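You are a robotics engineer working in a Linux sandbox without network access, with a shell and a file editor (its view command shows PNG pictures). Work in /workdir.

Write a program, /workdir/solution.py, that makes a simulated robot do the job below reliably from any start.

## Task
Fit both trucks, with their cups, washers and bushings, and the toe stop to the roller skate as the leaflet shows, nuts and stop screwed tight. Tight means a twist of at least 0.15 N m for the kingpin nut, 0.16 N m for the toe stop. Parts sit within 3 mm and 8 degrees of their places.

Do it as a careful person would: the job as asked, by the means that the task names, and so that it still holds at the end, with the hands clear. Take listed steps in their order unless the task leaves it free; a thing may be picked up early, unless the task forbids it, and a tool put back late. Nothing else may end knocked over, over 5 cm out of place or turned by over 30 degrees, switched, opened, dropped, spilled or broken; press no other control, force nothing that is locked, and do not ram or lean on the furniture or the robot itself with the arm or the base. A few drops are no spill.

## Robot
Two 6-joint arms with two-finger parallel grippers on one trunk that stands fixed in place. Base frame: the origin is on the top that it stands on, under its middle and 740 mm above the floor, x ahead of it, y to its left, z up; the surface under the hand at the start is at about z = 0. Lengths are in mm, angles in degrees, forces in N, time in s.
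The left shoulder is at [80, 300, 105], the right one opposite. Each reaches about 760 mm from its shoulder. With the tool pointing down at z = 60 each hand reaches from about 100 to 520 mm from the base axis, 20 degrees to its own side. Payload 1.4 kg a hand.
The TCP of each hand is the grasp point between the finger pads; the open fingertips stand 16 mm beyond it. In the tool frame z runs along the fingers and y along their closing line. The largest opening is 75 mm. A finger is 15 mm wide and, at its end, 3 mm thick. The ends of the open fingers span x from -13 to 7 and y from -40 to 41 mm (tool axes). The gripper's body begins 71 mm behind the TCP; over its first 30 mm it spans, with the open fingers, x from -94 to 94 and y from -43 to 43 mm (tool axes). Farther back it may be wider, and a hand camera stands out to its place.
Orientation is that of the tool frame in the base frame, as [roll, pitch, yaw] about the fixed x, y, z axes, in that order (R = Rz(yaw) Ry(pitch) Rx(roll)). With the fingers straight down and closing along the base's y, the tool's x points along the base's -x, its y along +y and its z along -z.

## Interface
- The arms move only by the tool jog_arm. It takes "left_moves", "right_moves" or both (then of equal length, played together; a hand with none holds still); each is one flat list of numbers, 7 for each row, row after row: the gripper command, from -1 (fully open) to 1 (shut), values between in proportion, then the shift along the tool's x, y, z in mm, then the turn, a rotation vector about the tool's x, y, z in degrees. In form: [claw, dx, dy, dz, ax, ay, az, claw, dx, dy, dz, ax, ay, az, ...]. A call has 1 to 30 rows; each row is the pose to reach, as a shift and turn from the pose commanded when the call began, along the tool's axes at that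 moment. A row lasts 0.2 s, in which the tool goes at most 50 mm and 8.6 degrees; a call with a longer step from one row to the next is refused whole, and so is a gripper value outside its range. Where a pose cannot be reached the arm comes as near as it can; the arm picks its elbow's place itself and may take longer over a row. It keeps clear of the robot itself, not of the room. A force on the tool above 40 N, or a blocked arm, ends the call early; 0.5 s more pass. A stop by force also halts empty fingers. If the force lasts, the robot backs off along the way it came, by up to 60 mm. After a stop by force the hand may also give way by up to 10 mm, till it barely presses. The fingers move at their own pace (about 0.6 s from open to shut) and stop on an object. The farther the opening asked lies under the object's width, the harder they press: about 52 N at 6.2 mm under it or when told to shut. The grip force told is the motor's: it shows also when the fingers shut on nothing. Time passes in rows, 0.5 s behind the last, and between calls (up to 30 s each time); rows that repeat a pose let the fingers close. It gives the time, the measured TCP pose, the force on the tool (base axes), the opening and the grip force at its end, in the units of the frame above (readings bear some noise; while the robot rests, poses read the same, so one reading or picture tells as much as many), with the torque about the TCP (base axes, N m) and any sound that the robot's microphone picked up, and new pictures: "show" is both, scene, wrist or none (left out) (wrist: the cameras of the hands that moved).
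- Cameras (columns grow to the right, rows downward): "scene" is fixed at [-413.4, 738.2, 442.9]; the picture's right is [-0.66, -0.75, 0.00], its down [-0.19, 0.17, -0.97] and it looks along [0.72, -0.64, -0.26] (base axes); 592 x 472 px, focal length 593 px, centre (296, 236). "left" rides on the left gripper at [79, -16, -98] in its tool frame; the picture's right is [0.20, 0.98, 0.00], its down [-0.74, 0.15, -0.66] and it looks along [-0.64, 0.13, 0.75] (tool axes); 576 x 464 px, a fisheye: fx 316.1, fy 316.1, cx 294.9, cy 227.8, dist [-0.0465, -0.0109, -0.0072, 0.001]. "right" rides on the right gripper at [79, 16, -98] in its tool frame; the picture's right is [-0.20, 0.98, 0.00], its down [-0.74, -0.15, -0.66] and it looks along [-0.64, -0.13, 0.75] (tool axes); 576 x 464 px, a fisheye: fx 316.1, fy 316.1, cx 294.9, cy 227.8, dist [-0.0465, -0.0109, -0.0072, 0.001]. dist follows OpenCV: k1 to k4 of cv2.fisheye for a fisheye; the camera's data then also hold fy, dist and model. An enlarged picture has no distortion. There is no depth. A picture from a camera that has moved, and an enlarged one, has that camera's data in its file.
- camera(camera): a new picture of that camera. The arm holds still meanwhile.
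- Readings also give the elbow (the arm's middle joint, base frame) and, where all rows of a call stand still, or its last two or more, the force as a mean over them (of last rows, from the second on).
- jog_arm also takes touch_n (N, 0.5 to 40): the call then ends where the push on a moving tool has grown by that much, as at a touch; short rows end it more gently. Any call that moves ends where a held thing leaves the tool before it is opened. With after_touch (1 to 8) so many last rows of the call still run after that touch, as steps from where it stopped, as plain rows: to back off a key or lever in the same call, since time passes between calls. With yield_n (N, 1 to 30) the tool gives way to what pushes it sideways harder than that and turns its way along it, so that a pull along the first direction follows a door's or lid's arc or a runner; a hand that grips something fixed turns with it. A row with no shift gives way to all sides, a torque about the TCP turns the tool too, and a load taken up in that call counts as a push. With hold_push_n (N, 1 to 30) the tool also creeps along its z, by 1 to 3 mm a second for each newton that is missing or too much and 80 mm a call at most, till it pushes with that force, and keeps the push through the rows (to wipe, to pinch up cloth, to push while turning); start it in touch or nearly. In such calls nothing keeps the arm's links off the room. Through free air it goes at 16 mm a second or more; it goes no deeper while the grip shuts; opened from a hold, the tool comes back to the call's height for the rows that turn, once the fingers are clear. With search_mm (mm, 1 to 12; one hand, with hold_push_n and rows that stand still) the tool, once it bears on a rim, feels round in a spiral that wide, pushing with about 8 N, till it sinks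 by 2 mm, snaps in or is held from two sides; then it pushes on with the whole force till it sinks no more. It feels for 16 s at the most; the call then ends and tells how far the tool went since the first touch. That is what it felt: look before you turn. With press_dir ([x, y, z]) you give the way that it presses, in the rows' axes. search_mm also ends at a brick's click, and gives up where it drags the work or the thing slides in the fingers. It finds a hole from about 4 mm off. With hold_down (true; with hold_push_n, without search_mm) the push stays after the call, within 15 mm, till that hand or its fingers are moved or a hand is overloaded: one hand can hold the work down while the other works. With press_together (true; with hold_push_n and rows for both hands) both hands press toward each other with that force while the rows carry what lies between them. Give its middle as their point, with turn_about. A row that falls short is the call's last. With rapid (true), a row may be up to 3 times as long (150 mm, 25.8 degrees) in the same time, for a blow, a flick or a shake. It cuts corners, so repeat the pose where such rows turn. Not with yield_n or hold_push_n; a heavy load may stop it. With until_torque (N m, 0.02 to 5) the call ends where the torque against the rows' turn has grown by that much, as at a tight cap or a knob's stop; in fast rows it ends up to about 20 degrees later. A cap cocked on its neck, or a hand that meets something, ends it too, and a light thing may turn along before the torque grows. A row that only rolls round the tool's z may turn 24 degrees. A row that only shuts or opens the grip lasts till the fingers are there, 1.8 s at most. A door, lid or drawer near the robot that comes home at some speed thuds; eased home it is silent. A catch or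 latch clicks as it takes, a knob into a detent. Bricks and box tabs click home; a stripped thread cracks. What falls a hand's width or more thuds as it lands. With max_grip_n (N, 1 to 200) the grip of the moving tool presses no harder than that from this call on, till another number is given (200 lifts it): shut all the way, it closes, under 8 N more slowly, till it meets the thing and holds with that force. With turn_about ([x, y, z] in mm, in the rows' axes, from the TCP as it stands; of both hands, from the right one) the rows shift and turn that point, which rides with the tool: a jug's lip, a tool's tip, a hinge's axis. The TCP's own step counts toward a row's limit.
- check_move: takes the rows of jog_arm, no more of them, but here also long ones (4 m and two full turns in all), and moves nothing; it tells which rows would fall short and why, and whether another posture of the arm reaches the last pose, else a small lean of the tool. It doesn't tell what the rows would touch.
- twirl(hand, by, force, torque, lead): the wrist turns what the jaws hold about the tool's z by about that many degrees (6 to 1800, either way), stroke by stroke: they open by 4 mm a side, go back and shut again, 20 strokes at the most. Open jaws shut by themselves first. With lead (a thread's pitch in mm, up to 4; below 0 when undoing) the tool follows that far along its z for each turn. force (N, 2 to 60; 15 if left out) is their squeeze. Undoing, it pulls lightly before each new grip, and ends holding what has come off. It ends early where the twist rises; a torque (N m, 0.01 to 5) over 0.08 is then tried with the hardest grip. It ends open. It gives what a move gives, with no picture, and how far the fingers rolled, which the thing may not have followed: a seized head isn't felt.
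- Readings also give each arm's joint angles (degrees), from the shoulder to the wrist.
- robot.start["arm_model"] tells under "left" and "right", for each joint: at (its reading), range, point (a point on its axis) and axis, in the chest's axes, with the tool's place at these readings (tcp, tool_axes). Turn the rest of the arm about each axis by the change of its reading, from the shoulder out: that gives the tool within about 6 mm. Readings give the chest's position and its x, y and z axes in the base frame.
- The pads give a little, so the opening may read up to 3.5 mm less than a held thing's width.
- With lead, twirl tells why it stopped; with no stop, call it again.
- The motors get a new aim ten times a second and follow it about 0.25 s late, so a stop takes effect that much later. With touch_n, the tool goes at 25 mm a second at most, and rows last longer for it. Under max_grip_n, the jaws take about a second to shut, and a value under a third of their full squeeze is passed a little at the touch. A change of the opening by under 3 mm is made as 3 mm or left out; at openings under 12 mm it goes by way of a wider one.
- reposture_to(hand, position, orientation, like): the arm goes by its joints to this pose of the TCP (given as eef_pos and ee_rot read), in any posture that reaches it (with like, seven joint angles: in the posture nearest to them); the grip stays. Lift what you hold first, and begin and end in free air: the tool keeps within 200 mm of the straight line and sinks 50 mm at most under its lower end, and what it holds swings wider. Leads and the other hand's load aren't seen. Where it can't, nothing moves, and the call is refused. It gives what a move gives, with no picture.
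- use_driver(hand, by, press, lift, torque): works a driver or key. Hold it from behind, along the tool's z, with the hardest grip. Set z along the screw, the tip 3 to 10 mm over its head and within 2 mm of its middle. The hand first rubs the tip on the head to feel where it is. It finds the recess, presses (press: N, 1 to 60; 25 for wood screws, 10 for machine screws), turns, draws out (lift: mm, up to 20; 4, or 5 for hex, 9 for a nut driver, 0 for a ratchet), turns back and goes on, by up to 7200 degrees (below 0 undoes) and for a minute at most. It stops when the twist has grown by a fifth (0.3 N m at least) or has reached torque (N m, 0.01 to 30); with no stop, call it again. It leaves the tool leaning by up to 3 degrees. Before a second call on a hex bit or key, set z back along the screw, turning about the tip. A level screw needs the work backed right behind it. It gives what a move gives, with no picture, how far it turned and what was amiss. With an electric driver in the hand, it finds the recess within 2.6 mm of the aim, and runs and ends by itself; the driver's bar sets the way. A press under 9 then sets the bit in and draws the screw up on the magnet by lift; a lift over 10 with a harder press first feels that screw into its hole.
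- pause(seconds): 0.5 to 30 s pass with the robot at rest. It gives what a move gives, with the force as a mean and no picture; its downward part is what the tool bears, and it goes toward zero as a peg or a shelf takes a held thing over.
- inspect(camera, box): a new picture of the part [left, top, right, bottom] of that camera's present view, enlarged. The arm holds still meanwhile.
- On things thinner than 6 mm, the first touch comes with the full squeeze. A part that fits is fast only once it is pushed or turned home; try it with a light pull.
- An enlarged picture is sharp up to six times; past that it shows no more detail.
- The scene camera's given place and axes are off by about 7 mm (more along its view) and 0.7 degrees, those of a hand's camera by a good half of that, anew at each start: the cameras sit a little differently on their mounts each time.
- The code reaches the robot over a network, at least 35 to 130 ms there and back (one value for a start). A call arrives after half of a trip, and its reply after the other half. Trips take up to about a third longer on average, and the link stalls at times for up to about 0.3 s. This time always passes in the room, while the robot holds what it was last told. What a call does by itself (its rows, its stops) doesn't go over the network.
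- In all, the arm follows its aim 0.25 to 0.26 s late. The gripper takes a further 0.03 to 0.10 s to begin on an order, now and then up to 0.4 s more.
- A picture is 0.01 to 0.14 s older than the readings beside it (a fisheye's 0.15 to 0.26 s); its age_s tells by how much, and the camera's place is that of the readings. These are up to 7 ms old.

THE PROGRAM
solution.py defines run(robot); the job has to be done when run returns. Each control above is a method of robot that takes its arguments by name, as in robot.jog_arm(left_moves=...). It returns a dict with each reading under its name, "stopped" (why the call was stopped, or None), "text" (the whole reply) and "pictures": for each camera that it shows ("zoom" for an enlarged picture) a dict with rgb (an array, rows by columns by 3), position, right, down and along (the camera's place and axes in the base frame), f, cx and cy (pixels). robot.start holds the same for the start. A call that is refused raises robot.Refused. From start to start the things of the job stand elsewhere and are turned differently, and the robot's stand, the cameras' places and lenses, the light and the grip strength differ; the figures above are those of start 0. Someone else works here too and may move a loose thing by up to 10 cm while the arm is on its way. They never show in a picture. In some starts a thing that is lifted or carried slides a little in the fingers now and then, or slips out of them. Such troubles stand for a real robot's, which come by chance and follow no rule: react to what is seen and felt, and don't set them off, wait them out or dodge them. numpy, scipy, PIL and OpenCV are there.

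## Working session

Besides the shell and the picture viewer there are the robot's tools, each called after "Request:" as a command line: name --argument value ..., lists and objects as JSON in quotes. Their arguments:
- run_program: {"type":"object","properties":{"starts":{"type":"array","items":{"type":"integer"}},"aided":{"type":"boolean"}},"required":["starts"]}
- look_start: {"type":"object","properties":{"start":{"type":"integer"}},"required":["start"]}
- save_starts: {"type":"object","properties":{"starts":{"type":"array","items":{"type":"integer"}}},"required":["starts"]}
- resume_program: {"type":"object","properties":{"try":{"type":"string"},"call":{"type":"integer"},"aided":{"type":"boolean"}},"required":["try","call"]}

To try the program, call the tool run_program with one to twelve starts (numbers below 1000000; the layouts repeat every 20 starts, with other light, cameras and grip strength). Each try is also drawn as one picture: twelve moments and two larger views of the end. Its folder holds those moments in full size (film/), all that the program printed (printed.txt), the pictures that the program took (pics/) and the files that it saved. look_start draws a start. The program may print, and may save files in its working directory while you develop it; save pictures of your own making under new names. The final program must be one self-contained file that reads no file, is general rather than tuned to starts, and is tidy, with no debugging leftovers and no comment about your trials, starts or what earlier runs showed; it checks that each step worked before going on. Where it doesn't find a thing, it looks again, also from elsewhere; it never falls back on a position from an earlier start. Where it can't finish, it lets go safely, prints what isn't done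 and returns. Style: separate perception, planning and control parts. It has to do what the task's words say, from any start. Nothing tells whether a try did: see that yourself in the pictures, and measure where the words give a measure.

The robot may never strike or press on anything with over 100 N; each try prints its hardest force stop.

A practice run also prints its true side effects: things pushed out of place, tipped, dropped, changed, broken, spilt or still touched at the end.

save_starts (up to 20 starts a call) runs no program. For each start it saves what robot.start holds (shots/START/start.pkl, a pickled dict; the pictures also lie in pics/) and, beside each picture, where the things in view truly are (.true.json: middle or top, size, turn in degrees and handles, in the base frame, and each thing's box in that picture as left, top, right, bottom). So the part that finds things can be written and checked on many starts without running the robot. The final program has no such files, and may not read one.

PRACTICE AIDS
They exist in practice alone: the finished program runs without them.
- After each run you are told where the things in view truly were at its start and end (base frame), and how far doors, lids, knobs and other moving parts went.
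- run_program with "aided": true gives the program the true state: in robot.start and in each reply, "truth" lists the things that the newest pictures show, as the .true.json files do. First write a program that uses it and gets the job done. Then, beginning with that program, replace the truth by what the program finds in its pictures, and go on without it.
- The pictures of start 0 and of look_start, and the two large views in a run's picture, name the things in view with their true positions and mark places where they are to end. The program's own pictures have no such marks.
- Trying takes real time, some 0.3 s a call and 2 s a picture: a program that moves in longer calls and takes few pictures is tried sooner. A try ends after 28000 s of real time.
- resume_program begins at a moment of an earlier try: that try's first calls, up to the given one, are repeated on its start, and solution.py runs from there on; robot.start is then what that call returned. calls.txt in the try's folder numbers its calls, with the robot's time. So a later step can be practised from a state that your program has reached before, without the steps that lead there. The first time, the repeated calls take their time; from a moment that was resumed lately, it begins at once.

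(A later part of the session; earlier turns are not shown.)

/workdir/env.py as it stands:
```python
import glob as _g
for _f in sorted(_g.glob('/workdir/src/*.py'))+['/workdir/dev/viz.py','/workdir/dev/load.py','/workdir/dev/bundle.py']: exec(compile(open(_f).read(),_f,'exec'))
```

```bash
cd /workdir && cat src/b_shapes.py src/e_world.py src/f_space.py src/h_rig.py
```

```text
# ======================================================================================
# The shapes of the job. The world frame is the board's: the table top under its middle.
# ======================================================================================

ORIGIN = np.eye(4)
MAT_HALF, MAT_TOP, STAND_TOP, SKATE_TOP = np.array([130.0, 330.0]), 12.0, 21.5, 201.0
SKATE = shift((0, 5, 202.8))
LEAFLET = pose(rot([0, 32, 0]), (157, 0, 0))
PINS = [SKATE @ shift((0, y, 0)) for y in (34, -34)]
SOCKETS = [SKATE @ shift((0, y, 0)) for y in (70, -70)]
BOSS = SKATE @ shift((0, -106, 0))
PIN_TOP, SOCKET_TOP, BOSS_TOP = 49.7, 7.0, 24.0
WASHER_PEGS = [shift((-95, y, 0)) for y in (300, 245, -245, -300)]
TRUCK_PEGS = [shift((45, y, 0)) for y in (222, -232)]
STOP_HOLDER = shift((-95, -174, 0))


def floor_level(p):
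    """The height of what lies under these points."""
    xy = p[..., :2]
    on_skate = (np.abs(xy - (0, -3)) < (44, 113)).all(-1) & (p[..., 2] > SKATE_TOP - 20)
    on_peg = norm(xy[..., None, :] - np.array(WASHER_PEGS)[:, :2, 3]).min(-1) < 16
    on_stand = (np.abs(xy - (0, 16)) < (59, 93)).all(-1)
    return np.select([on_skate, on_peg | on_stand, (np.abs(xy) < MAT_HALF).all(-1)], [SKATE_TOP, STAND_TOP, MAT_TOP])


def mirrored(half):
    return half + [(-x, y) for x, y in half[::-1]]


BENCH_SHAPE = [
    Block("wood", box((-500, -900, -30), (400, 900, 0)), weight=0),
    Block("mat", box((*-MAT_HALF, 0), (*MAT_HALF, MAT_TOP))),
    Block("black", prism(rounded(mirrored([(59, -77), (59, 108.5)]), [4] * 4), MAT_TOP, STAND_TOP), crease=99),
    Block("any", box((0, 76, 0), (30, 500, 302)), at=LEAFLET, weight=0),
    Lathe("wood", ring(14, 5, MAT_TOP, 29.5, 0.4, 0.4), (6,), STOP_HOLDER),
    *[Lathe("wood", [(0, 12), (7.5, 12), (7.5, 22), (3.5, 22), (3.5, 28), (1.5, 31), (0, 31)], at=T, weight=0)
      for T in WASHER_PEGS],
    *[Lathe("wood", [(0, 12), (11, 12), (11, 30), (4, 30), (4, 38), (2, 41), (0, 41)], at=T, weight=0)
      for T in TRUCK_PEGS],
    *[Block("wood", box((38, y - 7, 12), (52, y + 7, 15)), weight=0) for y in (258, -268)],
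]
SOLE_OUTLINE = mirrored([(15, -106), (36, -88), (44, -50), (34, 85), (18, 105)])
SKATE_SHAPE = [
    Block("black", prism(rounded(mirrored([(12.1, -120), (25.8, -70.5), (20.7, 87.8)]), [7, 0, 7, 7, 0, 7]), -8, 0),
          crease=99, at=SKATE, weight=0.5),
    Block("black", prism(rounded(mirrored([(25.8, -70.5), (20.7, 87.8)]), [0, 7, 7, 0]), -6.1, -1),
          crease=99, at=SKATE, weight=0.5),
    Block("sole", prism(SOLE_OUTLINE, -26, -6.15), at=SKATE, weight=0),
    Block("teal", prism(SOLE_OUTLINE, -50, -26) + box((-32, 5, -165), (32, 90, -160)), at=SKATE, weight=0),
    Lathe("steel", ring(10.5, 4.2, -0.5, BOSS_TOP, 0.5, 1), (2, 6), BOSS),
    *[Lathe("steel", ring(11.25, 7.9, -0.5, SOCKET_TOP, 0.5, 1), (2, 6), T) for T in SOCKETS],
    *[Lathe("steel", [(0, 0), (8.5, 0), (8.5, 4.05), (3.78, 4.05), (3.78, PIN_TOP - 1), (2.8, PIN_TOP),
                      (0, PIN_TOP)], (2, 3), T) for T in PINS],
]
SURROUNDINGS = [
    Block("teal", prism(SOLE_OUTLINE, -85, -20) + box((-38, -25, -185), (38, 100, -160)), at=SKATE),
    Block("any", box((360, -900, 0), (500, 900, 900))),
    Block("any", box((-500, -900, 0), (500, -570, 900))),
    Block("any", box((-500, 570, 0), (500, 900, 70))),
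]

FLOORS = [slab(ORIGIN, (-700, -900, -50), (500, 900, 0)), slab(ORIGIN, (*-MAT_HALF, -50), (*MAT_HALF, MAT_TOP))]
CLUTTER = 70.0
FIXTURES = [
    slab(ORIGIN, (-59, -77, 0), (59, 109, 22)),
    slab(ORIGIN, (380, -900, 0), (500, 900, 900)),
    slab(ORIGIN, (-500, -700, 0), (500, -578, 900)),
    slab(ORIGIN, (-500, 560, 0), (500, 900, 70)),
    slab(LEAFLET, (-3, 73, 0), (100, 503, 305)),
    slab(SKATE, (-26, -120, -10), (26, 88, 0)),
    slab(SKATE, (-45, -106, -85), (45, 106, -6)),
    slab(SKATE, (-38, -20, -190), (38, 100, -80)),
    drum(BOSS, 10.5, -5, BOSS_TOP),
    drum(STOP_HOLDER, 14, 0, 30),
    *[drum(T, 11.3, -5, SOCKET_TOP) for T in SOCKETS],
    *[drum(T, 4, -5, PIN_TOP) for T in PINS],
    *[drum(T, 7.5, 0, 31) for T in WASHER_PEGS],
    *[drum(T, radius, 0, top) for T in TRUCK_PEGS for radius, top in ((12, 30), (4.5, 42))],
]


class Kind:
    """A kind of loose part. Its z points up when it is fitted, and its origin is its middle.

    The fingers close on `radius`, and stay above `grip_floor` so that they don't meet the skate.
    """

    def __init__(self, name, shape, radius, half, grip_floor, two_sided=False):
        self.name, self.shape, self.two_sided = name, shape, two_sided
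        self.radius, self.half, self.grip_floor = radius, half, grip_floor
        self.bulk = [drum(ORIGIN, radius, -half, half)]
        self.guards = []
        self.beads = np.array([[0, 0, 0, np.hypot(radius, half)]])

    def drop(self, axis):
        """How far the part reaches below its middle when its axis points this way."""
        return self.half * abs(axis[2]) + self.radius * norm(axis[:2])


CUP = Kind("cup", [Lathe("steel", [(0, -7.9), (6.95, -7.9), (7.5, -7.35), (7.5, -4.9), (7.5, 7.35), (6.95, 7.9),
                                   (5.65, 7.9), (4.45, 6.65), (4.45, -5), (0, -5)], (2, 3, 4, 7))], 7.5, 7.9, 1.0)
WASHER = Kind("washer", [Lathe("steel", ring(12, 4.6, -1.2, 1.2, 0.4, 0.3), (3,))], 12, 1.2, -6, True)
BUSHING = Kind("bushing", [Lathe("yellow", ring(10.5, 4.5, -6, 6, 0.7, 0.7), (6, 7))], 10.5, 6, -3.5, True)
NUT = Kind("nut", [Lathe("yellow", ring(10.8, 4.25, -5.5, 5.5, 0.4, 0.5), (6, 7))], 11, 5.5, -3, True)
STOP = Kind("toe stop", [
    Lathe("pink", [(0, -5.1), (11.8, -5.1), (19, -1), (19, 15.3), (17.9, 17.9), (15.3, 19), (0, 19)], (2,)),
    Lathe("steel", [(0, -19), (2.9, -19), (3.9, -18), (3.9, -5.1), (0, -5.1)])], 19, 19, 3)

AXLE = pose(rot([-90, 0, 0]), (24, 0, 9.2))
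WHEELS = [AXLE @ shift(EZ * along) for along in (-55, 55)]
PIVOT = np.array([36, 0, -17.8])
PIVOT_BLOCK = (24, -5.5, -1.5), (39.2, 5.5, 9.7)
TRUCK = Kind("truck", [
    Lathe("steel", ring(13, 5.9, -2.6, 2.6, 0.3, 0.3), (3, 6)),
    Lathe("steel", [(0, -38.7), (4.65, -38.7), (7.9, -10), (7.9, 10), (4.65, 38.7), (0, 38.7)], at=AXLE),
    Lathe("steel", rod(4, 0, 17), at=shift(PIVOT)),
    Block("steel", box((9, -7.5, -2.4), (26, 7.5, 2.4)), weight=0.5),
    Block("steel", box(*PIVOT_BLOCK), weight=0.5),
    *[Lathe("pink", [(0, -9), (14.9, -9), (14.9, -15), (23.85, -15), (27, -11.85), (27, 11.85), (23.85, 15),
                     (14.9, 15), (14.9, 9), (0, 9)], (2, 7), T) for T in WHEELS]], 7.9, 2.6, 3.6)
TRUCK.guards = TRUCK.bulk = [*[drum(T, 27, -15, 15) for T in WHEELS], drum(AXLE, 7.5, -40, 40),
                             drum(ORIGIN, 13, -2.6, 2.6), drum(shift(PIVOT), 4, 0, 20), slab(ORIGIN, *PIVOT_BLOCK)]
TRUCK.beads = np.array([(24, -55, 9, 30), (24, 55, 9, 30), (0, 0, 0, 14), (30, 0, -3, 20)], float)
KIT = {CUP: 2, WASHER: 4, BUSHING: 4, TRUCK: 2, NUT: 2, STOP: 1}


class Part:
    """A part that has been seen. `seat` is set once it is on the skate."""

    def __init__(self, kind, T):
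        self.kind, self.frame, self.seat = kind, Frame(T), None
        self.nut_odds = 0.0

    @property
    def centre(self):
        return self.frame.world[:3, 3]

    @property
    def axis(self):
        return self.frame.world[:3, 2]

    def covers(self, place):
        spheres = self.kind.beads
        return (norm(place_beads(self.frame.world, spheres) - place) < spheres[:, 3] + 3).any()

    def attach(self, parent):
        T = self.frame.world
        self.frame.parent, self.frame.T = parent, inverse(parent.world) @ T if parent else T

    def doubt(self, tilt, spin, sideways, height):
        """Lets fits move the part by about so much, reckoned about and along the vertical."""
        R = block_diag(*[self.frame.world[:3, :3]] * 2)
        self.frame.expect(self.frame.T, R.T @ np.diag(np.square([tilt, tilt, spin, sideways, sideways, height])) @ R)


class World:
    """All that is known of the arms and the parts."""

    def __init__(self, start):
        self.calibration = Calibration()
        self.arms = [Arm(name, start, self.calibration) for name in SIDES]
        self.bench, self.skate, self.parts = Frame(ORIGIN), Frame(ORIGIN), []

    def other(self, arm):
        return self.arms[arm is self.arms[0]]

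    def loose(self, *kinds):
        return [part for part in self.parts if part.kind in kinds and not part.seat and not part.frame.parent]

    def missing(self, *kinds):
        return max(KIT[kind] - sum(part.kind is kind for part in self.parts) for kind in kinds)

    def sort_rings(self):
        """Tells nuts from bushings by their looks, and by how many of each there are."""
        rings = sorted(self.loose(NUT, BUSHING), key=lambda part: -part.nut_odds)
        nuts, bushings = (self.missing(kind) + len(self.loose(kind)) for kind in (NUT, BUSHING))
        for i, part in enumerate(rings):
            by_count = -2.5 if i >= nuts else 2.5 * (i < len(rings) - bushings)
            part.kind = NUT if part.nut_odds + by_count > 0 else BUSHING

    def scene(self, without=None):
        return [(BENCH_SHAPE, self.bench), (SKATE_SHAPE, self.skate), *self.arms[0].scene(), *self.arms[1].scene(),
                *[(part.kind.shape, part.frame) for part in self.parts if part is not without]]

    def find_mount(self, arm, pictures, nominal):
        """Finds where the camera sits on the hand, from the fingers' outlines."""
        arm.camera.prior, arm.camera.cov = nominal, np.diag(np.square([0.25, 0.25, 0.25, 3.5, 3.5, 3.5]))
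        scale = pictures[0].focal[0] / arm.lens.focal[0]
        return Fit(pictures, arm.scene(), [arm.camera], list(arm.fingers.values()), 25 * scale,
                   (int(12 * scale), 8, 4), 24, 3)

    def ground_colours(self, picture, points, scene):
        """The colours at a grid of points, and which of the points the picture shows."""
        C = picture.camera.world
        sight = points - C[:3, 3]
        seen = picture.shows(sight @ C[:3, :3]) & (norm(sight) < 520)
        seen[seen] = cast_rays(solids_of(scene), C[:3, 3], unit(sight[seen]))[0] > norm(sight[seen]) - 1
        return picture.colours(picture.sample(picture.project(points))), seen

    def view_quality(self, arm, cameras, points):
        """How well the arm's camera would see each point from each of these poses, from 0 to 1."""
        hand = render(arm.lens, arm.camera, solids_of(arm.scene()), arm.lens.grid(8))[1]
        clear = cv2.erode(np.uint8(hand < 0), np.ones((5, 5)))
        solids, rows = solids_of([(BENCH_SHAPE[3:4] + SKATE_SHAPE[2:4], self.bench)]), []
        for C in cameras:
            sight = points - C[:3, 3]
            u, v = np.clip(arm.lens.pixels(sight @ C[:3, :3]) / 8, 0, np.array(clear.shape[::-1]) - 1).astype(int).T
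            seen = arm.lens.shows(sight @ C[:3, :3], 20) & (clear[v, u] > 0)
            seen[seen] = cast_rays(solids, C[:3, 3], unit(sight[seen]))[0] > norm(sight[seen])
            rows.append(seen * ramp(norm(sight), 600, 280) * ramp(unit(sight)[:, 2], -0.2, -0.75))
        return np.array(rows)

    def find_board(self, pictures):
        """Places the robot roughly, from where the mat meets the table; gives the length of edge that shows."""
        self.calibration.origin, cell, band = ORIGIN, 5, 30
        grid = np.stack(np.meshgrid(np.arange(-100, 800, cell), np.arange(-800, 800, cell), MAT_TOP), -1)[:, :, 0]
        evidence = np.zeros(grid.shape[:2])
        for arm, picture in pictures.items():
            arm.refresh()
            colours, seen = self.ground_colours(picture, grid, arm.scene())
            wood = likeness("wood", *colours)
            evidence += seen * (0.5 * (1 - wood + likeness("mat", *colours)) - wood)

        def total(grown):
            size = 2 * ((MAT_HALF + grown) // cell).astype(int) + 1
            return cv2.boxFilter(evidence, -1, size.tolist(), normalize=False, borderType=cv2.BORDER_CONSTANT)

        contrast = 2 * total(0) - total(-band) - total(band)
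        best = np.unravel_index((contrast + 0.3 * total(0)).argmax(), contrast.shape)
        self.calibration.origin = shift(grid[best] * (-1, -1, 0))
        for arm in self.arms:
            arm.refresh()
        return contrast[best] * cell ** 2 / (2 * band)

    def find_cast(self, arm, picture):
        """Corrects the camera's colour cast from the mat."""
        grid = np.stack(np.meshgrid(*[np.arange(20 - half, half - 15, 8) for half in MAT_HALF], MAT_TOP), -1)[:, :, 0]
        (rg, gb, _), seen = self.ground_colours(picture, grid, self.scene())
        if seen.sum() > 150:
            arm.cast += np.median([rg[seen], gb[seen]], axis=1) - MAT_COLOUR

    def find_hand(self, arm, picture):
        """Corrects the calibration from the board and the skate, if the picture confirms them."""
        doubt = np.sqrt(np.diag(arm.tool.cov))
        reach = int(np.clip(2.5 * picture.focal[0] * (norm(doubt[:3]) * DEG + norm(doubt[3:]) / 250), 10, 50))
        fit = Fit([picture], self.scene(), [arm.tool], [self.bench, self.skate], 0, (reach, 8, 4), 32, 4)
        confirmed = fit.outlines[0].hits.sum() > 25 and fit.outlines[0].hits.mean() > 0.35
        if confirmed:
            arm.learn(fit)
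        for each in self.arms:
            each.refresh()
        return confirmed

    def find_part(self, part, pictures, sweep_mm):
        """Fits a loose part that is about where it is believed to be; gives the share of its edges seen."""
        scale = pictures[0].scale(part.centre)
        fit = Fit(pictures, self.scene(), [part.frame], None, sweep_mm * scale, (int(2.5 * scale + 4), 8, 4), 24, 5)
        return fit.support(part.frame)

    def find_skate(self, arm, picture, scale):
        """Fits a hand to the skate, if need be with what is on it and from far off; tells whether that worked."""
        known, fitted = self.calibration.cov, [part.frame for part in self.parts if part.seat and not part.seat.threaded]
        for extras, sweep, reaches in (([], 6, (2,)), (fitted, 6, (2,)), (fitted, 25, (4, 2))):
            if sweep > 6:
                self.calibration.doubt(arm.side)
            arm.refresh()
            fit = Fit([picture], self.scene(), [arm.tool], [self.skate, *extras], sweep * scale,
                      (*[int(reach * scale) for reach in reaches], 8, 4), 24, 7)
            if fit.support(self.skate) > 0.36 or (extras and fit.support() > 0.28):
                return True
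        self.calibration.cov = known
        arm.refresh()
        return False

    def find_at_skate(self, part, pictures, sweep_mm, guesses):
        """Fits the hands to the skate, then a part from the best of some guesses.

        Gives the share of its edges that each arm's picture confirms.
        """
        placed = [arm for arm, picture in pictures.items() if self.find_skate(arm, picture, picture.scale(part.centre))]
        arms = [arm for arm in pictures if arm in placed or (placed and arm.held is part)]
        scene, views, matches = self.scene(), [pictures[arm] for arm in arms], []
        if not views:
            return {}
        for guess in guesses:
            part.frame.expect(guess, part.frame.cov)
            for view in views:
                scale = view.scale(part.centre)
                Fit([view], scene, [part.frame], None, sweep_mm * scale, (int(2 * scale),), 24, 7)
            support = Fit(views, scene, [part.frame], None, 0, (12, 4), 24, 7).support(part.frame)
            matches.append((support, guess, part.frame.T))
            if support > 0.5:
                break
        _, part.frame.prior, part.frame.T = max(matches, key=lambda match: match[0])
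        fit = Fit(views, scene, [part.frame] + [arm.tool for arm in arms], [self.skate, part.frame], 0, (8, 4), 24, 6)
        for arm in arms:
            arm.learn(fit)
        return {arm: fit.support(part.frame, view) for view, arm in enumerate(arms)}


# ======================================================================================
# Planning
# ======================================================================================

class Obstacles:
    """Boxes (pose, three half sizes) and upright drums (pose, radius and half height)."""

    def __init__(self, items):
        self.poses = np.array([T for T, _ in items])
        self.round = np.array([len(half) == 2 for _, half in items])
        self.half = np.array([(half[0], half[-2], half[-1]) for _, half in items], float)

    def _distances(self, points, which):
        T = self.poses[which]
        R = T[:, :3, :3]
        local = (points @ np.hstack(R)).reshape(points.shape[:-1] + (len(T), 3))
        local = np.abs(local - np.einsum("ki,kij->kj", T[:, :3, 3], R))
        drum = self.round[which]
        local[..., drum, 0] = local[..., drum, 1] = norm(local[..., drum, :2])
        beyond = local - self.half[which]
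        inside = np.minimum(beyond.max(-1), 0)
        beyond[..., drum, 1] = 0
        return norm(np.maximum(beyond, 0)) + inside

    def clearance(self, T, spheres, enough=40.0):
        """The gap between the obstacles and spheres that ride on each of the poses T (n, 4, 4)."""
        result = np.full(len(T), enough)
        for group in np.array_split(spheres, -(-len(spheres) // 24)):
            middle = group.mean(0, keepdims=True)
            bound = (norm(group[:, :3] - middle[:, :3]) + group[:, 3]).max()
            near = self._distances(place_beads(T, middle)[:, 0], slice(None)) - bound < result[:, None]
            for k in np.flatnonzero(near.any(0)):
                rows = near[:, k]
                gaps = self._distances(place_beads(T[rows], group), [k])[..., 0] - group[:, 3]
                result[rows] = np.minimum(result[rows], gaps.min(1))
        return result


class Space:
    """Where one arm, with its opening and its load, may go while the other stands still."""

    def __init__(self, arm, obstacles, other=(), gap=None):
        self.arm, self.other, self.base = arm, other, arm.calibration.base
        fixed = MAST + [drum(shift(shoulder(-arm.side)), 64, -105, 50)]
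        things = obstacles + [(self.base @ T, half) for T, half in fixed]
        self.things, self.obstacles = Obstacles(things), Obstacles(things + FLOORS)
        self.hand = arm.hand(gap)

    def hand_clearance(self, T, enough=40.0):
        return self.obstacles.clearance(T, self.hand, enough)

    def arm_gaps(self, q):
        """The gaps of the links to the room, and of the whole arm to itself and the other arm, one kind a row."""
        links = [self.base @ T for T in link_poses(self.arm.side, q)[:5]] + [self.arm.true_pose(q)]
        groups = LINK_BEADS + [coarse(self.hand)]
        centres = [place_beads(T, group) for T, group in zip(links, groups)]

        def apart(i, others, radii):
            squares = ((centres[i] ** 2).sum(-1)[..., None] + (others ** 2).sum(-1)[..., None, :]
                       - 2 * centres[i] @ np.swapaxes(others, -1, -2))
            return (np.sqrt(np.abs(squares)) - groups[i][:, 3:] - radii).min((1, 2))

        gaps = [self.obstacles.clearance(links[i], groups[i]) for i in (1, 2, 3, 4)]
        gaps += [apart(i, centres[k], groups[k][:, 3]) + 4 for i, k in ((5, 0), (5, 1), (3, 0), (4, 0))]
        if len(self.other):
            gaps += [apart(i, self.other[:, :3], self.other[:, 3]) - 12 for i in (1, 2, 3, 4, 5)]
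        return np.array(gaps)

    def gaps(self, q):
        return np.vstack([self.hand_clearance(self.arm.true_pose(q)), self.arm_gaps(q)])

    def clearance(self, q):
        return self.gaps(q).min(0)

    def route(self, start, goal, rng, margin):
        """Joint waypoints from start to goal, found by growing paths from both ends, or None.

        Near the ends, gaps may be as narrow as they are there.
        """
        ends = np.array([start, goal])
        spots, gaps = forward(self.arm.side, ends)[:, :3, 3], self.gaps(ends)
        if gaps[:, 1].min() < -5:
            return None

        def free(a, b):
            q = np.linspace(a, b, int(np.abs((b - a) * [1, 1, 1, 0.6, 0.5, 0.3]).max() / 1.5) + 2)
            away = norm(forward(self.arm.side, q)[:, None, :3, 3] - spots)
            wanted = np.maximum(gaps[:, None] + 0.15 * away, np.minimum(gaps[:, None] + 0.5 * away, 0)) - 1.5
            return (self.gaps(q) > np.minimum(wanted.min(-1), margin)).all()

        if free(start, goal):
            return [goal]
        scale = rng.uniform(0.2, 1, (600, 1)) * [35, 35, 40, 35, 30, 40]
        vias = start + (goal - start) * rng.uniform(0, 1, (600, 1)) + rng.standard_normal((600, 6)) * scale
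        vias = vias[(slack(vias) > 3) & (vias[:, 2] > 30)]
        vias = vias[self.clearance(vias) > margin + 8]
        trees = [[start]], [[goal]]
        for via in vias[np.argsort(norm(vias - start) + norm(vias - goal))]:
            paths = []
            for tree in trees:
                near = sorted(tree[1:], key=lambda path: norm(path[-1] - via) + 15 * len(path))[:2]
                paths.append(next((path + [via] for path in tree[:1] + near if free(path[-1], via)), None))
                tree += filter(None, paths[-1:])
            if all(paths):
                return paths[0][1:] + paths[1][-2::-1]
        return None


# ======================================================================================
# Control
# ======================================================================================

class Trouble(Exception):
    """A step didn't work."""


# A fit to a picture that shows too little can fail in its arithmetic. That counts as trouble, too.
MISHAPS = Trouble, ArithmeticError, IndexError, ValueError, cv2.error


class Rig:
    """Moves the arms and takes pictures."""

    RUN_UP = np.array([1.0, 0, 0, 0, 1.5, 1.5])

    def __init__(self, robot, world, planner):
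        self.robot, self.world, self.planner = robot, world, planner

    def play(self, arm, postures, opening=None, **options):
        """Commands one posture a row; gives the reason for a stop, if there was one."""
        openings = np.minimum(np.broadcast_to(arm.opening if opening is None else opening, len(postures)), WIDE_OPEN)
        postures, arm.opening = np.array(postures), openings[-1]
        while len(postures):
            poses = forward(arm.side, postures[:30])
            twists = to_twist(inverse(arm.goal) @ poses)
            count = int(np.cumprod(norm(twists[:, :3]) < 165).sum())
            rows = np.c_[1 - 2 * openings[:count] / WIDE_OPEN, twists[:count, 3:], twists[:count, :3]]
            try:
                reply = self.robot.jog_arm(**{arm.name + "_moves": rows.ravel().tolist()}, **options)
            except self.robot.Refused as refusal:
                return str(refusal)
            for step in np.diff([backward(arm.side, arm.goal), *postures[:count]], axis=0):
                arm.backlash = np.clip(arm.backlash + step / 0.35, -1, 1)
            for each in self.world.arms:
                each.read(reply)
            if reply["stopped"]:
                arm.goal = forward(arm.side, arm.q)
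                return reply["stopped"]
            arm.goal, postures, openings = poses[count - 1], postures[count:], openings[count:]
            if "out of reach" in reply["text"]:
                arm.adrift = True
                if np.abs(backward(arm.side, arm.goal) - arm.q).max() > 2.5:
                    arm.goal = forward(arm.side, arm.q)
                    self.restart(arm)
                    return "out of reach"
        return None

    def restart(self, arm):
        """Makes sure of the commanded pose after the arm has fallen short of one."""
        T = forward(arm.side, arm.q)
        angles = Rotation.from_matrix(T[:3, :3]).as_euler("xyz", degrees=True)
        with contextlib.suppress(self.robot.Refused):
            arm.read(self.robot.reposture_to(hand=arm.name, position=T[:3, 3].tolist(), orientation=angles.tolist()))
            arm.goal, arm.adrift = T, False

    @staticmethod
    def glide(arm, start, end):
        """Postures from start to end that begin and end gently and keep to the limits of a row."""
        for count in itertools.count(1):
            share = 0.5 - 0.5 * np.cos(np.linspace(0.4, np.pi - 0.4, count + 1)) / np.cos(0.4)
            postures = start + (end - start) * share[:, None]
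            poses = forward(arm.side, postures)
            steps = to_twist(inverse(poses[:-1]) @ poses[1:])
            if norm(steps[:, :3]).max() < 8.2 and norm(steps[:, 3:]).max() < 46:
                return list(postures[1:])

    def follow(self, arm, waypoints, opening=None, **options):
        if slack(np.array(waypoints)).min() < -3:
            raise Trouble(f"the {arm.name} arm doesn't reach that far")
        waypoints = [backward(arm.side, arm.goal), *np.clip(waypoints, JOINT_LOW + 0.2, JOINT_HIGH - 0.2)]
        stop = self.play(arm, sum((self.glide(arm, a, b) for a, b in zip(waypoints, waypoints[1:])), []),
                         opening, **options)
        if stop:
            raise Trouble(f"the {arm.name} arm was stopped: {stop}")

    def travel(self, arm, q, opening=None):
        """Goes to a posture, round whatever is in the way."""
        gap = max(arm.gap, opening or 0)
        level = min(lowest(arm.true_pose(end), arm.hand(gap)) for end in (arm.q, q))
        space = self.planner.space(arm, gap, other=self.world.other(arm).q, clutter=np.clip(level - 3, 35, CLUTTER))
        routes = (space.route(arm.q, q, self.planner.rng, margin) for margin in (18, 12, 7) if slack(q) > 0)
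        route = next(filter(None, routes), None)
        if route is None:
            raise Trouble(f"the {arm.name} arm has no way to go")
        self.follow(arm, route + [q], opening)
        if arm.adrift:
            self.restart(arm)

    def settle(self, arm, T, tolerance=0.55):
        """Brings the tool to a pose by the same run-up each time, so that friction and backlash repeat."""
        middle, low = arm.solve(np.array([raised(T, 3.2), T]))
        high = low + 2.5 * (middle - low)
        for _ in range(4):
            self.follow(arm, np.array([high - self.RUN_UP] * 2 + [high] * 2 + [middle, low, low]) + arm.lag)
            arm.lag = np.clip(arm.lag + (low - arm.q) * (0.5 if arm.lag.any() else 1), -3, 3)
            if norm((arm.tool.T - T)[:2, 3]) < tolerance:
                break

    def trim(self, arm, T, tolerance=0.8):
        """Commands beyond a pose by as much as the tool stays short of it."""
        for _ in range(2):
            if norm((arm.tool.T - T)[:3, 3]) > tolerance:
                arm.lag = np.clip(backward(arm.side, arm.goal) - arm.q, -3, 3)
                self.follow(arm, [arm.solve(T) + arm.lag])

    def slide(self, arm, T, start, end, pace=4.0, way=EZ):
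        """Moves straight between two heights over a pose, `pace` mm a row."""
        heights = np.linspace(start, end, int(abs(end - start) / pace) + 2)[1:]
        self.follow(arm, arm.solve(raised(T, heights[:, None], way)) + arm.lag)

    def rise(self, arm):
        """Lifts the hand until it is clear of the table and the skate, or as far as it goes."""
        heights, T, arm.lag = np.arange(0, 101, 10), arm.tool.T, np.zeros(6)
        poses = raised(T, heights[:, None])
        reached = np.cumprod(slack(arm.solve(poses)) > 1) > 0
        gaps = np.where(reached, self.planner.space(arm, clutter=CLUTTER).hand_clearance(poses, 10.0), -np.inf)
        if gaps.argmax():
            self.slide(arm, T, 0, heights[gaps.argmax()], 8)

    def make_way(self, arm, postures):
        """Parks the other arm clear of these postures."""
        other = self.world.other(arm)
        parked, gap = self.planner.parking(other, np.vstack([postures, arm.q]))
        if gap < -4:
            raise Trouble(f"the {other.name} arm can't make way")
        if norm(other.q - parked) > 6:
            self.travel(other, parked)

    def grip(self, arm, opening, rows=3, **options):
        self.follow(arm, [backward(arm.side, arm.goal)] * rows, opening, **options)

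    def picture(self, arm):
        return Picture(self.robot.camera(camera=arm.name)["pictures"][arm.name], arm.camera, arm.cast)

    def close_up(self, arm, centre, radius):
        """An enlarged picture of a sphere."""
        sight = apply(inverse(arm.camera.world), centre)
        half = np.clip(arm.lens.focal[0] * radius / norm(sight), 40, 200)
        middle = np.clip(arm.lens.pixels(sight), half, arm.lens.size - half)
        corners = [int(v) for v in (*(middle - half), *(middle + half))]
        return Picture(self.robot.inspect(camera=arm.name, box=corners)["pictures"]["zoom"], arm.camera, arm.cast)
```

```bash
cd /workdir && cat v.sh dev/ed.py dev/cp.py x7.py x8.py; tail -c 2500 runs/024_start90/notes.txt; echo; tail -c 1500 runs/024_start90/printed.txt
```

```text
# v.sh RUN_start FROM TO : compact notes
awk -v a=$2 -v b=$3 '{n=substr($1,2)+0; if(n>=a&&n<=b) print}' runs/$1/notes.txt | grep -v -E "${4:- hand | found | reject }" | sed -E 's/^\[([0-9]+) [^]]*\] +/\1 /; s/ d \([^)]*\)//; s/TRUE [a-z]+/T/; s/-0([,)])/0\1/g; s/([(, ])0\./\1./g' | cut -c1-150
def sub(f,a,b):
    f='/workdir/'+f;s=open(f).read();assert s.count(a)==1,(f,s.count(a),a);open(f,'w').write(s.replace(a,b))
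def cut(f,a,z,b):
    f='/workdir/'+f;s=open(f).read();assert s.count(a)==1,(f,s.count(a),a);i=s.index(a);j=s.index(z,i+1) if z else len(s);open(f,'w').write(s[:i]+b+s[j:])
exec(open('/workdir/env.py').read());exec(open('/workdir/dev/rec.py').read());exec(open('/workdir/dev/hooks.py').read())
class _R: n=0;t=0;truth=[]
Rec.me=_R()
def note(*a): print(*a)

NMAX=45
_play=Rig.play;_INJ={'rng':None,'done':set(),'seat':None}
_place=Fitter.place
def _pl(s,arm,seat): _INJ['seat']=seat;return _place(s,arm,seat)
Fitter.place=_pl
def _play1(s,arm,postures,opening=None,**o):
    names=[f.name for f in _tb.extract_stack()[-8:]]
    if arm.held and 'place' in names and 'travel' in names and _INJ['seat'].name not in _INJ['done']:
        rng=_INJ['rng']=_INJ['rng'] or np.random.default_rng(int(abs(sum(Rec.me.start['left_eef_pos']))*10))
        _INJ['done'].add(_INJ['seat'].name)
        if rng.uniform()<0.4:
            C=(arm.true_pose(np.array(postures))@arm.held.frame.T)[:,:3,3]
            over=(np.abs(C[:,:2])<(40,110)).all(1)&(C[:,2]>200)
            far=~(np.abs(C[:,:2])<(110,180)).all(1)
            pool=np.flatnonzero(far if arm.held.kind is TRUCK else over if rng.uniform()<0.45 else ~over)
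            k=int(rng.choice(pool))+1 if len(pool) else 1
            _play(s,arm,postures[:k]);note('INJECT',_p(arm.held));_play(s,arm,[postures[k-1]]*2,arm.gap+(25 if arm.held.kind is TRUCK else 12));_play(s,arm,[postures[k-1]]*4,0)
            return 'injected'
    return _play(s,arm,postures,opening,**o)
Rig.play=_play1

def run(robot):
    Rec.me.n,f=_U(open('/workdir/runs/021_start47/cp_0957.pkl','rb')).load()
    f.scout.fallen=None;f.scout.start_afresh(50)
    for a in f.world.arms: a.adrift=False
    f.scout.fallen=NUT;f.world.missing=lambda *k:1;f.scout.look(f.world.arms[0]);del f.world.missing
    for seat in seats()[13:14]: f.fit(seat)
E the right arm has no way to go fit fetch search travel
[1090 1843s 4058] TROUBLE the right arm has no way to go fit fetch search travel
[1092 1875s 4077]  hand l True (0.0,0.1,-0.1,0.0,-0.3,0.1)
[1094 1877s 4080]  hand l True (0.1,-0.0,0.0,-0.0,-0.4,-0.9)
[1094 1877s 4093] TROUBLE the right arm has no way to go fit fetch search travel
[1094 1877s 4109] TROUBLE the right arm has no way to go fit fetch search travel
[1094 1877s 4120] TROUBLE the right arm has no way to go fit fetch search travel
[1094 1877s 4127] TROUBLE the right arm has no way to go fit fetch search travel
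[1094 1877s 4143] TROUBLE the right arm has no way to go fit fetch search travel
[1094 1877s 4150] TROUBLE the right arm has no way to go fit fetch search travel
[1094 1877s 4165] TROUBLE the right arm has no way to go fit fetch search travel
[1094 1877s 4172] TROUBLE the right arm has no way to go fit fetch search travel
[1094 1877s 4172] TROUBLE no nut is to be found run run fit fetch
[1096 1910s 4192]  hand l True (-0.1,0.1,0.0,0.3,0.3,0.6)
[1098 1916s 4199]  hand l True (-0.0,-0.0,0.2,-0.6,0.7,-0.1)
[1100 1923s 4206]  hand l True (0.1,-0.1,0.3,-0.2,-0.3,0.2)
[1102 1931s 4214]  hand l False (0.0,0.0,0.0,0.0,0.0,0.0)
[1104 1934s 4218]  hand l True (0.1,0.1,-0.1,0.5,-0.3,-0.1)
[1104 1934s 4229] TROUBLE the right arm has no way to go fit fetch search travel
[1104 1934s 4244] TROUBLE the right arm has no way to go fit fetch search travel
[1104 1934s 4244] CRASH Traceback (most recent call last):
  File "solution.py", line 2537, in run
    try: _run(Rec(robot));note('END')
         ~~~~^^^^^^^^^^^^
  File "solution.py", line 2398, in run
    fitter.fit(steps[0])
    ~~~~~~~~~~^^^^^^^^^^
  File "solution.py", line 2495, in g
    r=f(s,*a,**k)
  File "solution.py", line 2375, in fit
    self.place(self.fetch(seat), seat)
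               ~~~~~~~~~~^^^^^^
  File "solution.py", line 2120, in fetch
    if not self.scout.search(lambda: world.loose(kind), 14):
           ~~~~~~~~~~~~~~~~~^^^^^^^^^^^^^^^^^^^^^^^^^^^^^^^
  File "solution.py", line 1940, in search
    self.rig.travel(arm, q, WIDE_OPEN)
    ~~~~~~~~~~~~~~~^^^^^^^^^^^^^^^^^^^
  File "solution.py", line 1825, in travel
    raise Trouble(f"the {arm.name} arm has no way to go")
          ~~~~~~~^^^^^^^^^^^^^^^^^^^^^^^^^^^^^^^^^^^^^^^^
  File "solution.py", line 2533, in _trouble
    assert _NT[0]<NMAX and not _os.path.exists('/workdir/STOP'),'enough'
           ^^^^^^^^^^^^^^^^^^^^^^^^^^^^^^^^^^^^^^^^^^^^^^^^^^^^
AssertionError: enough


Fitting the front lower bushing: the right arm was stopped: injected.
Fitting the front truck: the right arm was stopped: stopped in row 5 (right hand): the held thing left the tool; the commanded pose is now the measured one.
Fitting the front upper bushing: the right arm was stopped: injected.
Fitting the front upper bushing: the right arm was stopped: stopped in row 5 (right hand): the held thing left the tool; the commanded pose is now the measured one.
Fitting the front upper washer: the left arm was stopped: injected.
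Fitting the front upper washer: the left arm was stopped: stopped in row 7 (left hand): the held thing left the tool; the commanded pose is now the measured one.
Fitting the rear nut: the left arm was stopped: injected.
Fitting the rear nut: the rear nut isn't in its place.
Fitting the rear nut: the rear nut doesn't go on.
Fitting the rear nut: a nut lies otherwise than it seemed.
Fitting the front nut: the left arm was stopped: injected.
Fitting the front nut: no nut is to be found.
Fitting the front nut: no nut is to be found.
Fitting the front nut: no nut is to be found.
Fitting the front nut: no nut is to be found.
Fitting the front nut: no nut is to be found.
```

```bash
cd /workdir && cat dev/rec.py dev/hooks.py dev/trace.py
```

```text
import pickle as _pk, time as _tm, traceback as _tb, os as _os
np.set_printoptions(precision=2,suppress=True,linewidth=200)
_T0=_tm.time()
class Rec:
    me=None
    def __init__(s,robot):
        s._r=robot;s.start=robot.start;s.Refused=robot.Refused;s.n=0;s.f=open('log.pkl','wb');s.t=0;s.truth={};Rec.me=s;s.tag=None;s._put('start',{},robot.start)
    def _put(s,name,kw,r):
        if isinstance(r,dict):
            s.t=r.get('time_s',s.t);s.truth=r.get('truth',s.truth);true_board()
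            r=dict(r,pictures={c:dict(p,rgb=cv2.imencode('.png',p['rgb'],[cv2.IMWRITE_PNG_COMPRESSION,1])[1] if KEEP else (p['rgb'].shape,int(p['rgb'].astype(np.int64).sum()))) for c,p in (r.get('pictures') or {}).items()})
        _pk.dump(dict(n=s.n,name=name,kw=kw,r=r,tag=s.tag),s.f);s.f.flush()
    def __getattr__(s,name):
        def call(**kw):
            s.n+=1
            try: r=getattr(s._r,name)(**kw)
            except s.Refused as e:
                s._put(name,kw,str(e));note('REFUSED',name,e);raise
            s._put(name,kw,r);return r
        return call
KEEP=False
NMAX=18
def note(*a):
    with open('notes.txt','a') as f: print('[%d %.0fs %.0f]'%(Rec.me.n,Rec.me.t,_tm.time()-_T0),*a,file=f)


def _ov(o):
    im=o.picture.rgb.clip(0,255).astype(np.uint8).copy();hits=getattr(o,'hits',np.ones(len(o.uv)))
    for u,a,h,w in zip(o.uv,o.along,hits,o.weight):
        if w>0: cv2.line(im,tuple(((u-a*1.2)*16).astype(int).tolist()),tuple(((u+a*1.2)*16).astype(int).tolist()),(0,255,255) if h>0.3 else (255,0,0),1,cv2.LINE_AA,4)
    return im
_fit0=Fit.__init__
def _fit1(s,*a,**k):
    _fit0(s,*a,**k);Fit.last=s
Fit.__init__=_fit1
def snap(name):
    for i,o in enumerate(Fit.last.outlines): cv2.imwrite('ov_%04d_%s%d.jpg'%(Rec.me.n,name,i),_ov(o)[::-1,::-1,::-1])
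class _P(_pk.Pickler):
    def persistent_id(s,o):
        if isinstance(o,Kind): return 'K'+o.name
        if isinstance(o,type) and globals().get(o.__name__) is o and o.__module__==Kind.__module__: return 'C'+o.__name__
        if isinstance(o,Rec): return 'R'
class _U(_pk.Unpickler):
    def persistent_load(s,i):
        if i=='R': return Rec.me
        return globals()[i[1:]] if i[0]=='C' else {k.name:k for k in (CUP,WASHER,BUSHING,NUT,STOP,TRUCK)}[i[1:]]
def checkpoint(o):
    with open('cp_%04d.pkl'%Rec.me.n,'wb') as f: _P(f).dump((Rec.me.n,o))
def restore(run,n):
    import glob
    Rec.me.n,o=_U(open(glob.glob('/workdir/runs/%03d_*/cp_%04d.pkl'%(run,n))[0],'rb')).load();return o
NAMES={'pivot cup':CUP,'cushion washer':WASHER,'yellow bushing':BUSHING,'kingpin nut':NUT,'toe stop':STOP,'skate truck':TRUCK}
BOARD=[np.zeros(3)]
def truth_near(part):
    c=apply(part.frame.world,(13.5,0,0) if part.kind is TRUCK else (0,0,0));C=[t for t in Rec.me.truth if NAMES.get(t['name']) is part.kind]
    if not C: return None
    t=min(C,key=lambda t:norm(t['centre']-BOARD[0]-c));return 'est',c,'tilt %.1f'%angle_between(part.axis,EZ),'truth',t['centre']-BOARD[0],t['tilt'],t['yaw']
BOARDS=np.array([(318,18),(318,-82),(368,18),(368,-32),(368,68),(368,18),(368,-32),(318,118),(318,18),(368,68),(368,-82),(318,18),(368,-32),(368,-32),(368,-82),(318,-32),(318,18),(318,18),(318,-82),(268,-32)])
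def true_board():
    W=[t['centre'] for t in Rec.me.truth if t['name']=='cushion washer']
    if not BOARD[0].any() and len(W)==4: BOARD[0]=np.r_[np.mean(W,0)[:2]+(95,0),0.]
    return BOARD[0]


def _wrap(cls,name,before=None,after=None):
    f=getattr(cls,name)
    def g(s,*a,**k):
        c=before(s,*a,**k) if before else None
        r=f(s,*a,**k)
        if after: after(r,c,s,*a,**k)
        return r
    setattr(cls,name,g)
def _v(x,n=1): return '('+','.join(('%.*f'%(n,v)) for v in np.ravel(x))+')'
def _p(part): return '%s%s t%.0f'%(part.kind.name[:3],_v(part.centre),angle_between(part.axis,EZ))
def _tr(part):
    c=apply(part.frame.world,(13.5,0,0) if part.kind is TRUCK else (0,0,0));C=[t for t in Rec.me.truth if t['name'] in NAMES]
    C=[t for t in C if NAMES[t['name']] is part.kind] if c[2]>100 else C
    if not C: return ''
    t=min(C,key=lambda t:norm(t['centre']-BOARD[0]-c));return 'TRUE %s%s t%d'%(NAMES[t['name']].name[:3],_v(t['centre']-BOARD[0]-c,0),t['tilt'])
def _board(r,c,s,*a):
    o=inverse(s.world.calibration.base)[:2,3];BOARD[0]=np.r_[BOARDS[norm(BOARDS-o).argmin()],0.];note('BOARD',_v(o),*[_v(a.camera.T[:3,3]) for a in s.world.arms])
def true_board(): pass
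_wrap(World,'find_board',after=lambda r,c,s,*a:BOARD.__setitem__(0,np.r_[BOARDS[norm(BOARDS+s.calibration.origin[:2,3]).argmin()],0.]))
_wrap(Scout,'find_board',after=_board)
_wrap(World,'find_hand',lambda s,a,p:a.tool.T,lambda r,c,s,a,p:(snap('hand'),note(' hand',a.name[0],r,_v(to_twist(inverse(c)@a.tool.T)))))
_wrap(Scout,'adopt',after=lambda r,c,s,v,pl,part,sup:(cv2.imwrite('ov_%04d_id.jpg'%Rec.me.n,_ov(Outline(v,s.world.scene(part)+[(part.kind.shape,part.frame)],[part.frame]))[::-1,::-1,::-1]),note(' found' if part in s.world.parts else ' reject','%.2f'%sup,_p(part),_v(part.nut_odds,0),_tr(part))))
_wrap(Scout,'lose',lambda s,p:note('LOSE',_p(p)))
_wrap(World,'find_part',after=lambda r,c,s,p,*a:(snap('part'),note(' part %.2f'%r,_p(p),_tr(p))))
_wrap(World,'find_skate',lambda s,a,p,sc:(a.tool.T,s.calibration.cov),lambda r,c,s,a,p,sc:(r and c[1] is s.calibration.cov) or (snap('miss'+a.name[0]),note(' WIDE',a.name[0],r,'%.2f'%Fit.last.support(s.skate),_v((a.tool.T-c[0])[:3,3]))))
_wrap(World,'find_at_skate',lambda s,p,*a:p.frame.T,lambda r,c,s,p,pics,sw,g:(snap('sk'),note(' seen',_v(list(r.values()),2),_v([Fit.last.support(s.skate,v) for v in range(len(r))],1),_p(p),'d',_v((p.frame.T-c)[:3,3]),_tr(p))))
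def _learn(s,side,q,b,seen,cov):
    with open('learn.pkl','ab') as f: _pk.dump((Rec.me.n,side,q,b,seen,cov,s.expect(side,q,b)[::2],s.origin),f)
_wrap(Calibration,'learn',_learn)
def _tw(r,c,s,a,w,*x,**k):
    if any(f.name=='twist_in' for f in _tb.extract_stack()[-4:]): note(' twist',_v(a.held.centre),'lag',_v(w[-1]-a.q),'F',_v(a.force,0),'M %.2f'%a.torque[2])
_wrap(Rig,'follow',after=_tw)
_wrap(Fitter,'pick',lambda s,p,h:note('PICK',_p(p),h.arm.name,'cost %.1f lean %d w%d o%d'%(h.cost,h.grip.lean,h.grip.width,h.opening),'DETOUR '+_v(h.then.pose[:3,3],0) if h.then.grip else ''),lambda r,c,s,p,h:note(' held %.1f'%h.arm.gap,_v(to_twist(p.frame.T@h.grip.pose)),_v(p.nut_odds,0)))
_wrap(Fitter,'let_go',lambda s,a,o:note(' letgo',_p(a.held),'F',_v(a.force,0),a.gap))
_wrap(Fitter,'stroke',after=lambda r,c,s,a,seat,T,an,f=None:note(' stroke','%.2f'%(f or 0),an,'%.0f'%-rotvec(a.tool.T[:3,:3]@T[:3,:3].T)[2],'F',_v(a.force,0),'M %.2f'%a.torque[2],a.gap))
_wrap(Fitter,'fit',lambda s,seat:(checkpoint(s),note('STEP',seat.name)))
_wrap(Fitter,'tighten',lambda s,p:(checkpoint(s),note('TIGHTEN')))
_wrap(Fitter,'nudge',lambda s,p:note('NUDGE',_p(p)))
MISHAPS=Trouble,
_NT=[0]
def _trouble(s,m):
    note('TROUBLE',m,*[f.name for f in _tb.extract_stack()[-8:-1] if f.name!='g'][-4:]);_NT[0]+=1
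    assert _NT[0]<NMAX and not _os.path.exists('/workdir/STOP'),'enough'
Trouble.__init__=_trouble
_run=run
def run(robot):
    try: _run(Rec(robot));note('END')
    except Exception: note('CRASH',_tb.format_exc()[-1200:])
```

```bash
cd /workdir && ls runs/024_start84 | grep cp_; grep -n -E "STEP|TROUBLE|NUDGE|INJECT|PICK" runs/024_start84/notes.txt | tail -42 | cut -c1-170
```

```text
cp_0032.pkl
cp_0120.pkl
cp_0158.pkl
cp_0211.pkl
cp_0265.pkl
cp_0321.pkl
cp_0358.pkl
cp_0419.pkl
cp_0461.pkl
cp_0483.pkl
cp_0545.pkl
192:[358 569s 959] PICK tru(116.7,292.7,18.3) t24 left cost 11.0 lean 56 w15 o29 DETOUR (-66,437,8)
203:[384 609s 1015] TROUBLE a truck lies otherwise than it seemed fit fetch put_down confirm
204:[384 609s 1016] PICK tru(-56.9,435.8,8.5) t28 left cost 7.8 lean 40 w23 o37 
217:[419 660s 1099] STEP front truck
218:[419 660s 1099] PICK tru(43.1,-233.0,34.8) t1 right cost 5.1 lean 56 w15 o29 
233:[461 717s 1241] STEP rear upper bushing
236:[464 722s 1249] PICK bus(-155.0,313.7,6.6) t2 left cost 1.6 lean 40 w21 o35 
241:[479 753s 1284] INJECT bus(-0.1,40.4,274.2) t0
242:[481 757s 1289] TROUBLE the left arm was stopped: injected _pl place travel follow
245:[483 758s 1292] STEP front upper bushing
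246:[483 758s 1293] PICK bus(-160.5,-181.3,7.8) t0 right cost 0.9 lean 40 w21 o35 
251:[497 781s 1317] INJECT bus(-164.0,-118.5,131.6) t7
252:[499 785s 1320] TROUBLE the right arm was stopped: injected _pl place travel follow
267:[513 790s 1342] PICK bus(-220.1,-87.2,6.5) t0 left cost 0.6 lean 40 w21 o35 
277:[545 847s 1413] STEP rear upper washer
278:[545 847s 1419] PICK was(-73.7,-59.7,14.2) t4 left cost 5.8 lean 53 w24 o34 
283:[558 878s 1470] INJECT was(14.2,-46.7,284.0) t25
284:[560 882s 1475] TROUBLE the left arm was stopped: injected _pl place travel follow
312:[590 917s 1565] NUDGE was(94.9,97.9,11.9) t3
314:[590 917s 1569] TROUBLE a washer lay where it can't be gripped run run fit fetch
324:[601 943s 1609] NUDGE was(96.2,92.7,11.4) t4
326:[601 943s 1611] TROUBLE a washer lay where it can't be gripped run run fit fetch
332:[607 958s 1646] NUDGE was(95.1,93.1,12.5) t4
334:[607 958s 1649] TROUBLE a washer lay where it can't be gripped run run fit fetch
339:[611 976s 1681] NUDGE was(95.3,93.3,12.0) t0
341:[611 976s 1684] TROUBLE a washer lay where it can't be gripped run run fit fetch
347:[617 992s 1710] PICK was(94.7,92.6,14.0) t5 left cost 5.0 lean 53 w24 o34 
348:[618 1003s 1716] TROUBLE the left arm has no way to go fetch pick approach travel
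349:[618 1003s 1727] PICK was(94.7,92.6,14.0) t5 left cost 8.0 lean 53 w24 o34 
350:[618 1003s 1727] TROUBLE the left arm has no way to go fetch pick approach travel
351:[618 1003s 1734] PICK was(94.7,92.6,14.0) t5 left cost 11.0 lean 53 w24 o34 
352:[618 1003s 1734] TROUBLE the left arm has no way to go fetch pick approach travel
353:[618 1003s 1743] PICK was(94.7,92.6,14.0) t5 left cost 13.8 lean 46 w24 o34 
354:[618 1003s 1743] TROUBLE the left arm has no way to go fetch pick approach travel
355:[618 1003s 1763] PICK was(94.7,92.6,14.0) t5 left cost 12.4 lean -15 w24 o34 DETOUR (-124,377,1)
364:[642 1066s 1871] NUDGE was(-69.0,289.3,11.7) t1
366:[642 1066s 1876] TROUBLE a washer lay where it can't be gripped run run fit fetch
371:[647 1080s 1904] NUDGE was(-69.1,289.3,11.7) t1
373:[647 1080s 1908] TROUBLE a washer lay where it can't be gripped run run fit fetch
390:[667 1117s 1956] PICK was(-69.6,289.4,14.8) t5 left cost 2.4 lean 34 w24 o38 
393:[672 1132s 1969] TROUBLE a washer lies otherwise than it seemed fit fetch pick confirm
394:[672 1132s 1969] TROUBLE the rear upper washer couldn't be fitted <module> run run fit
```

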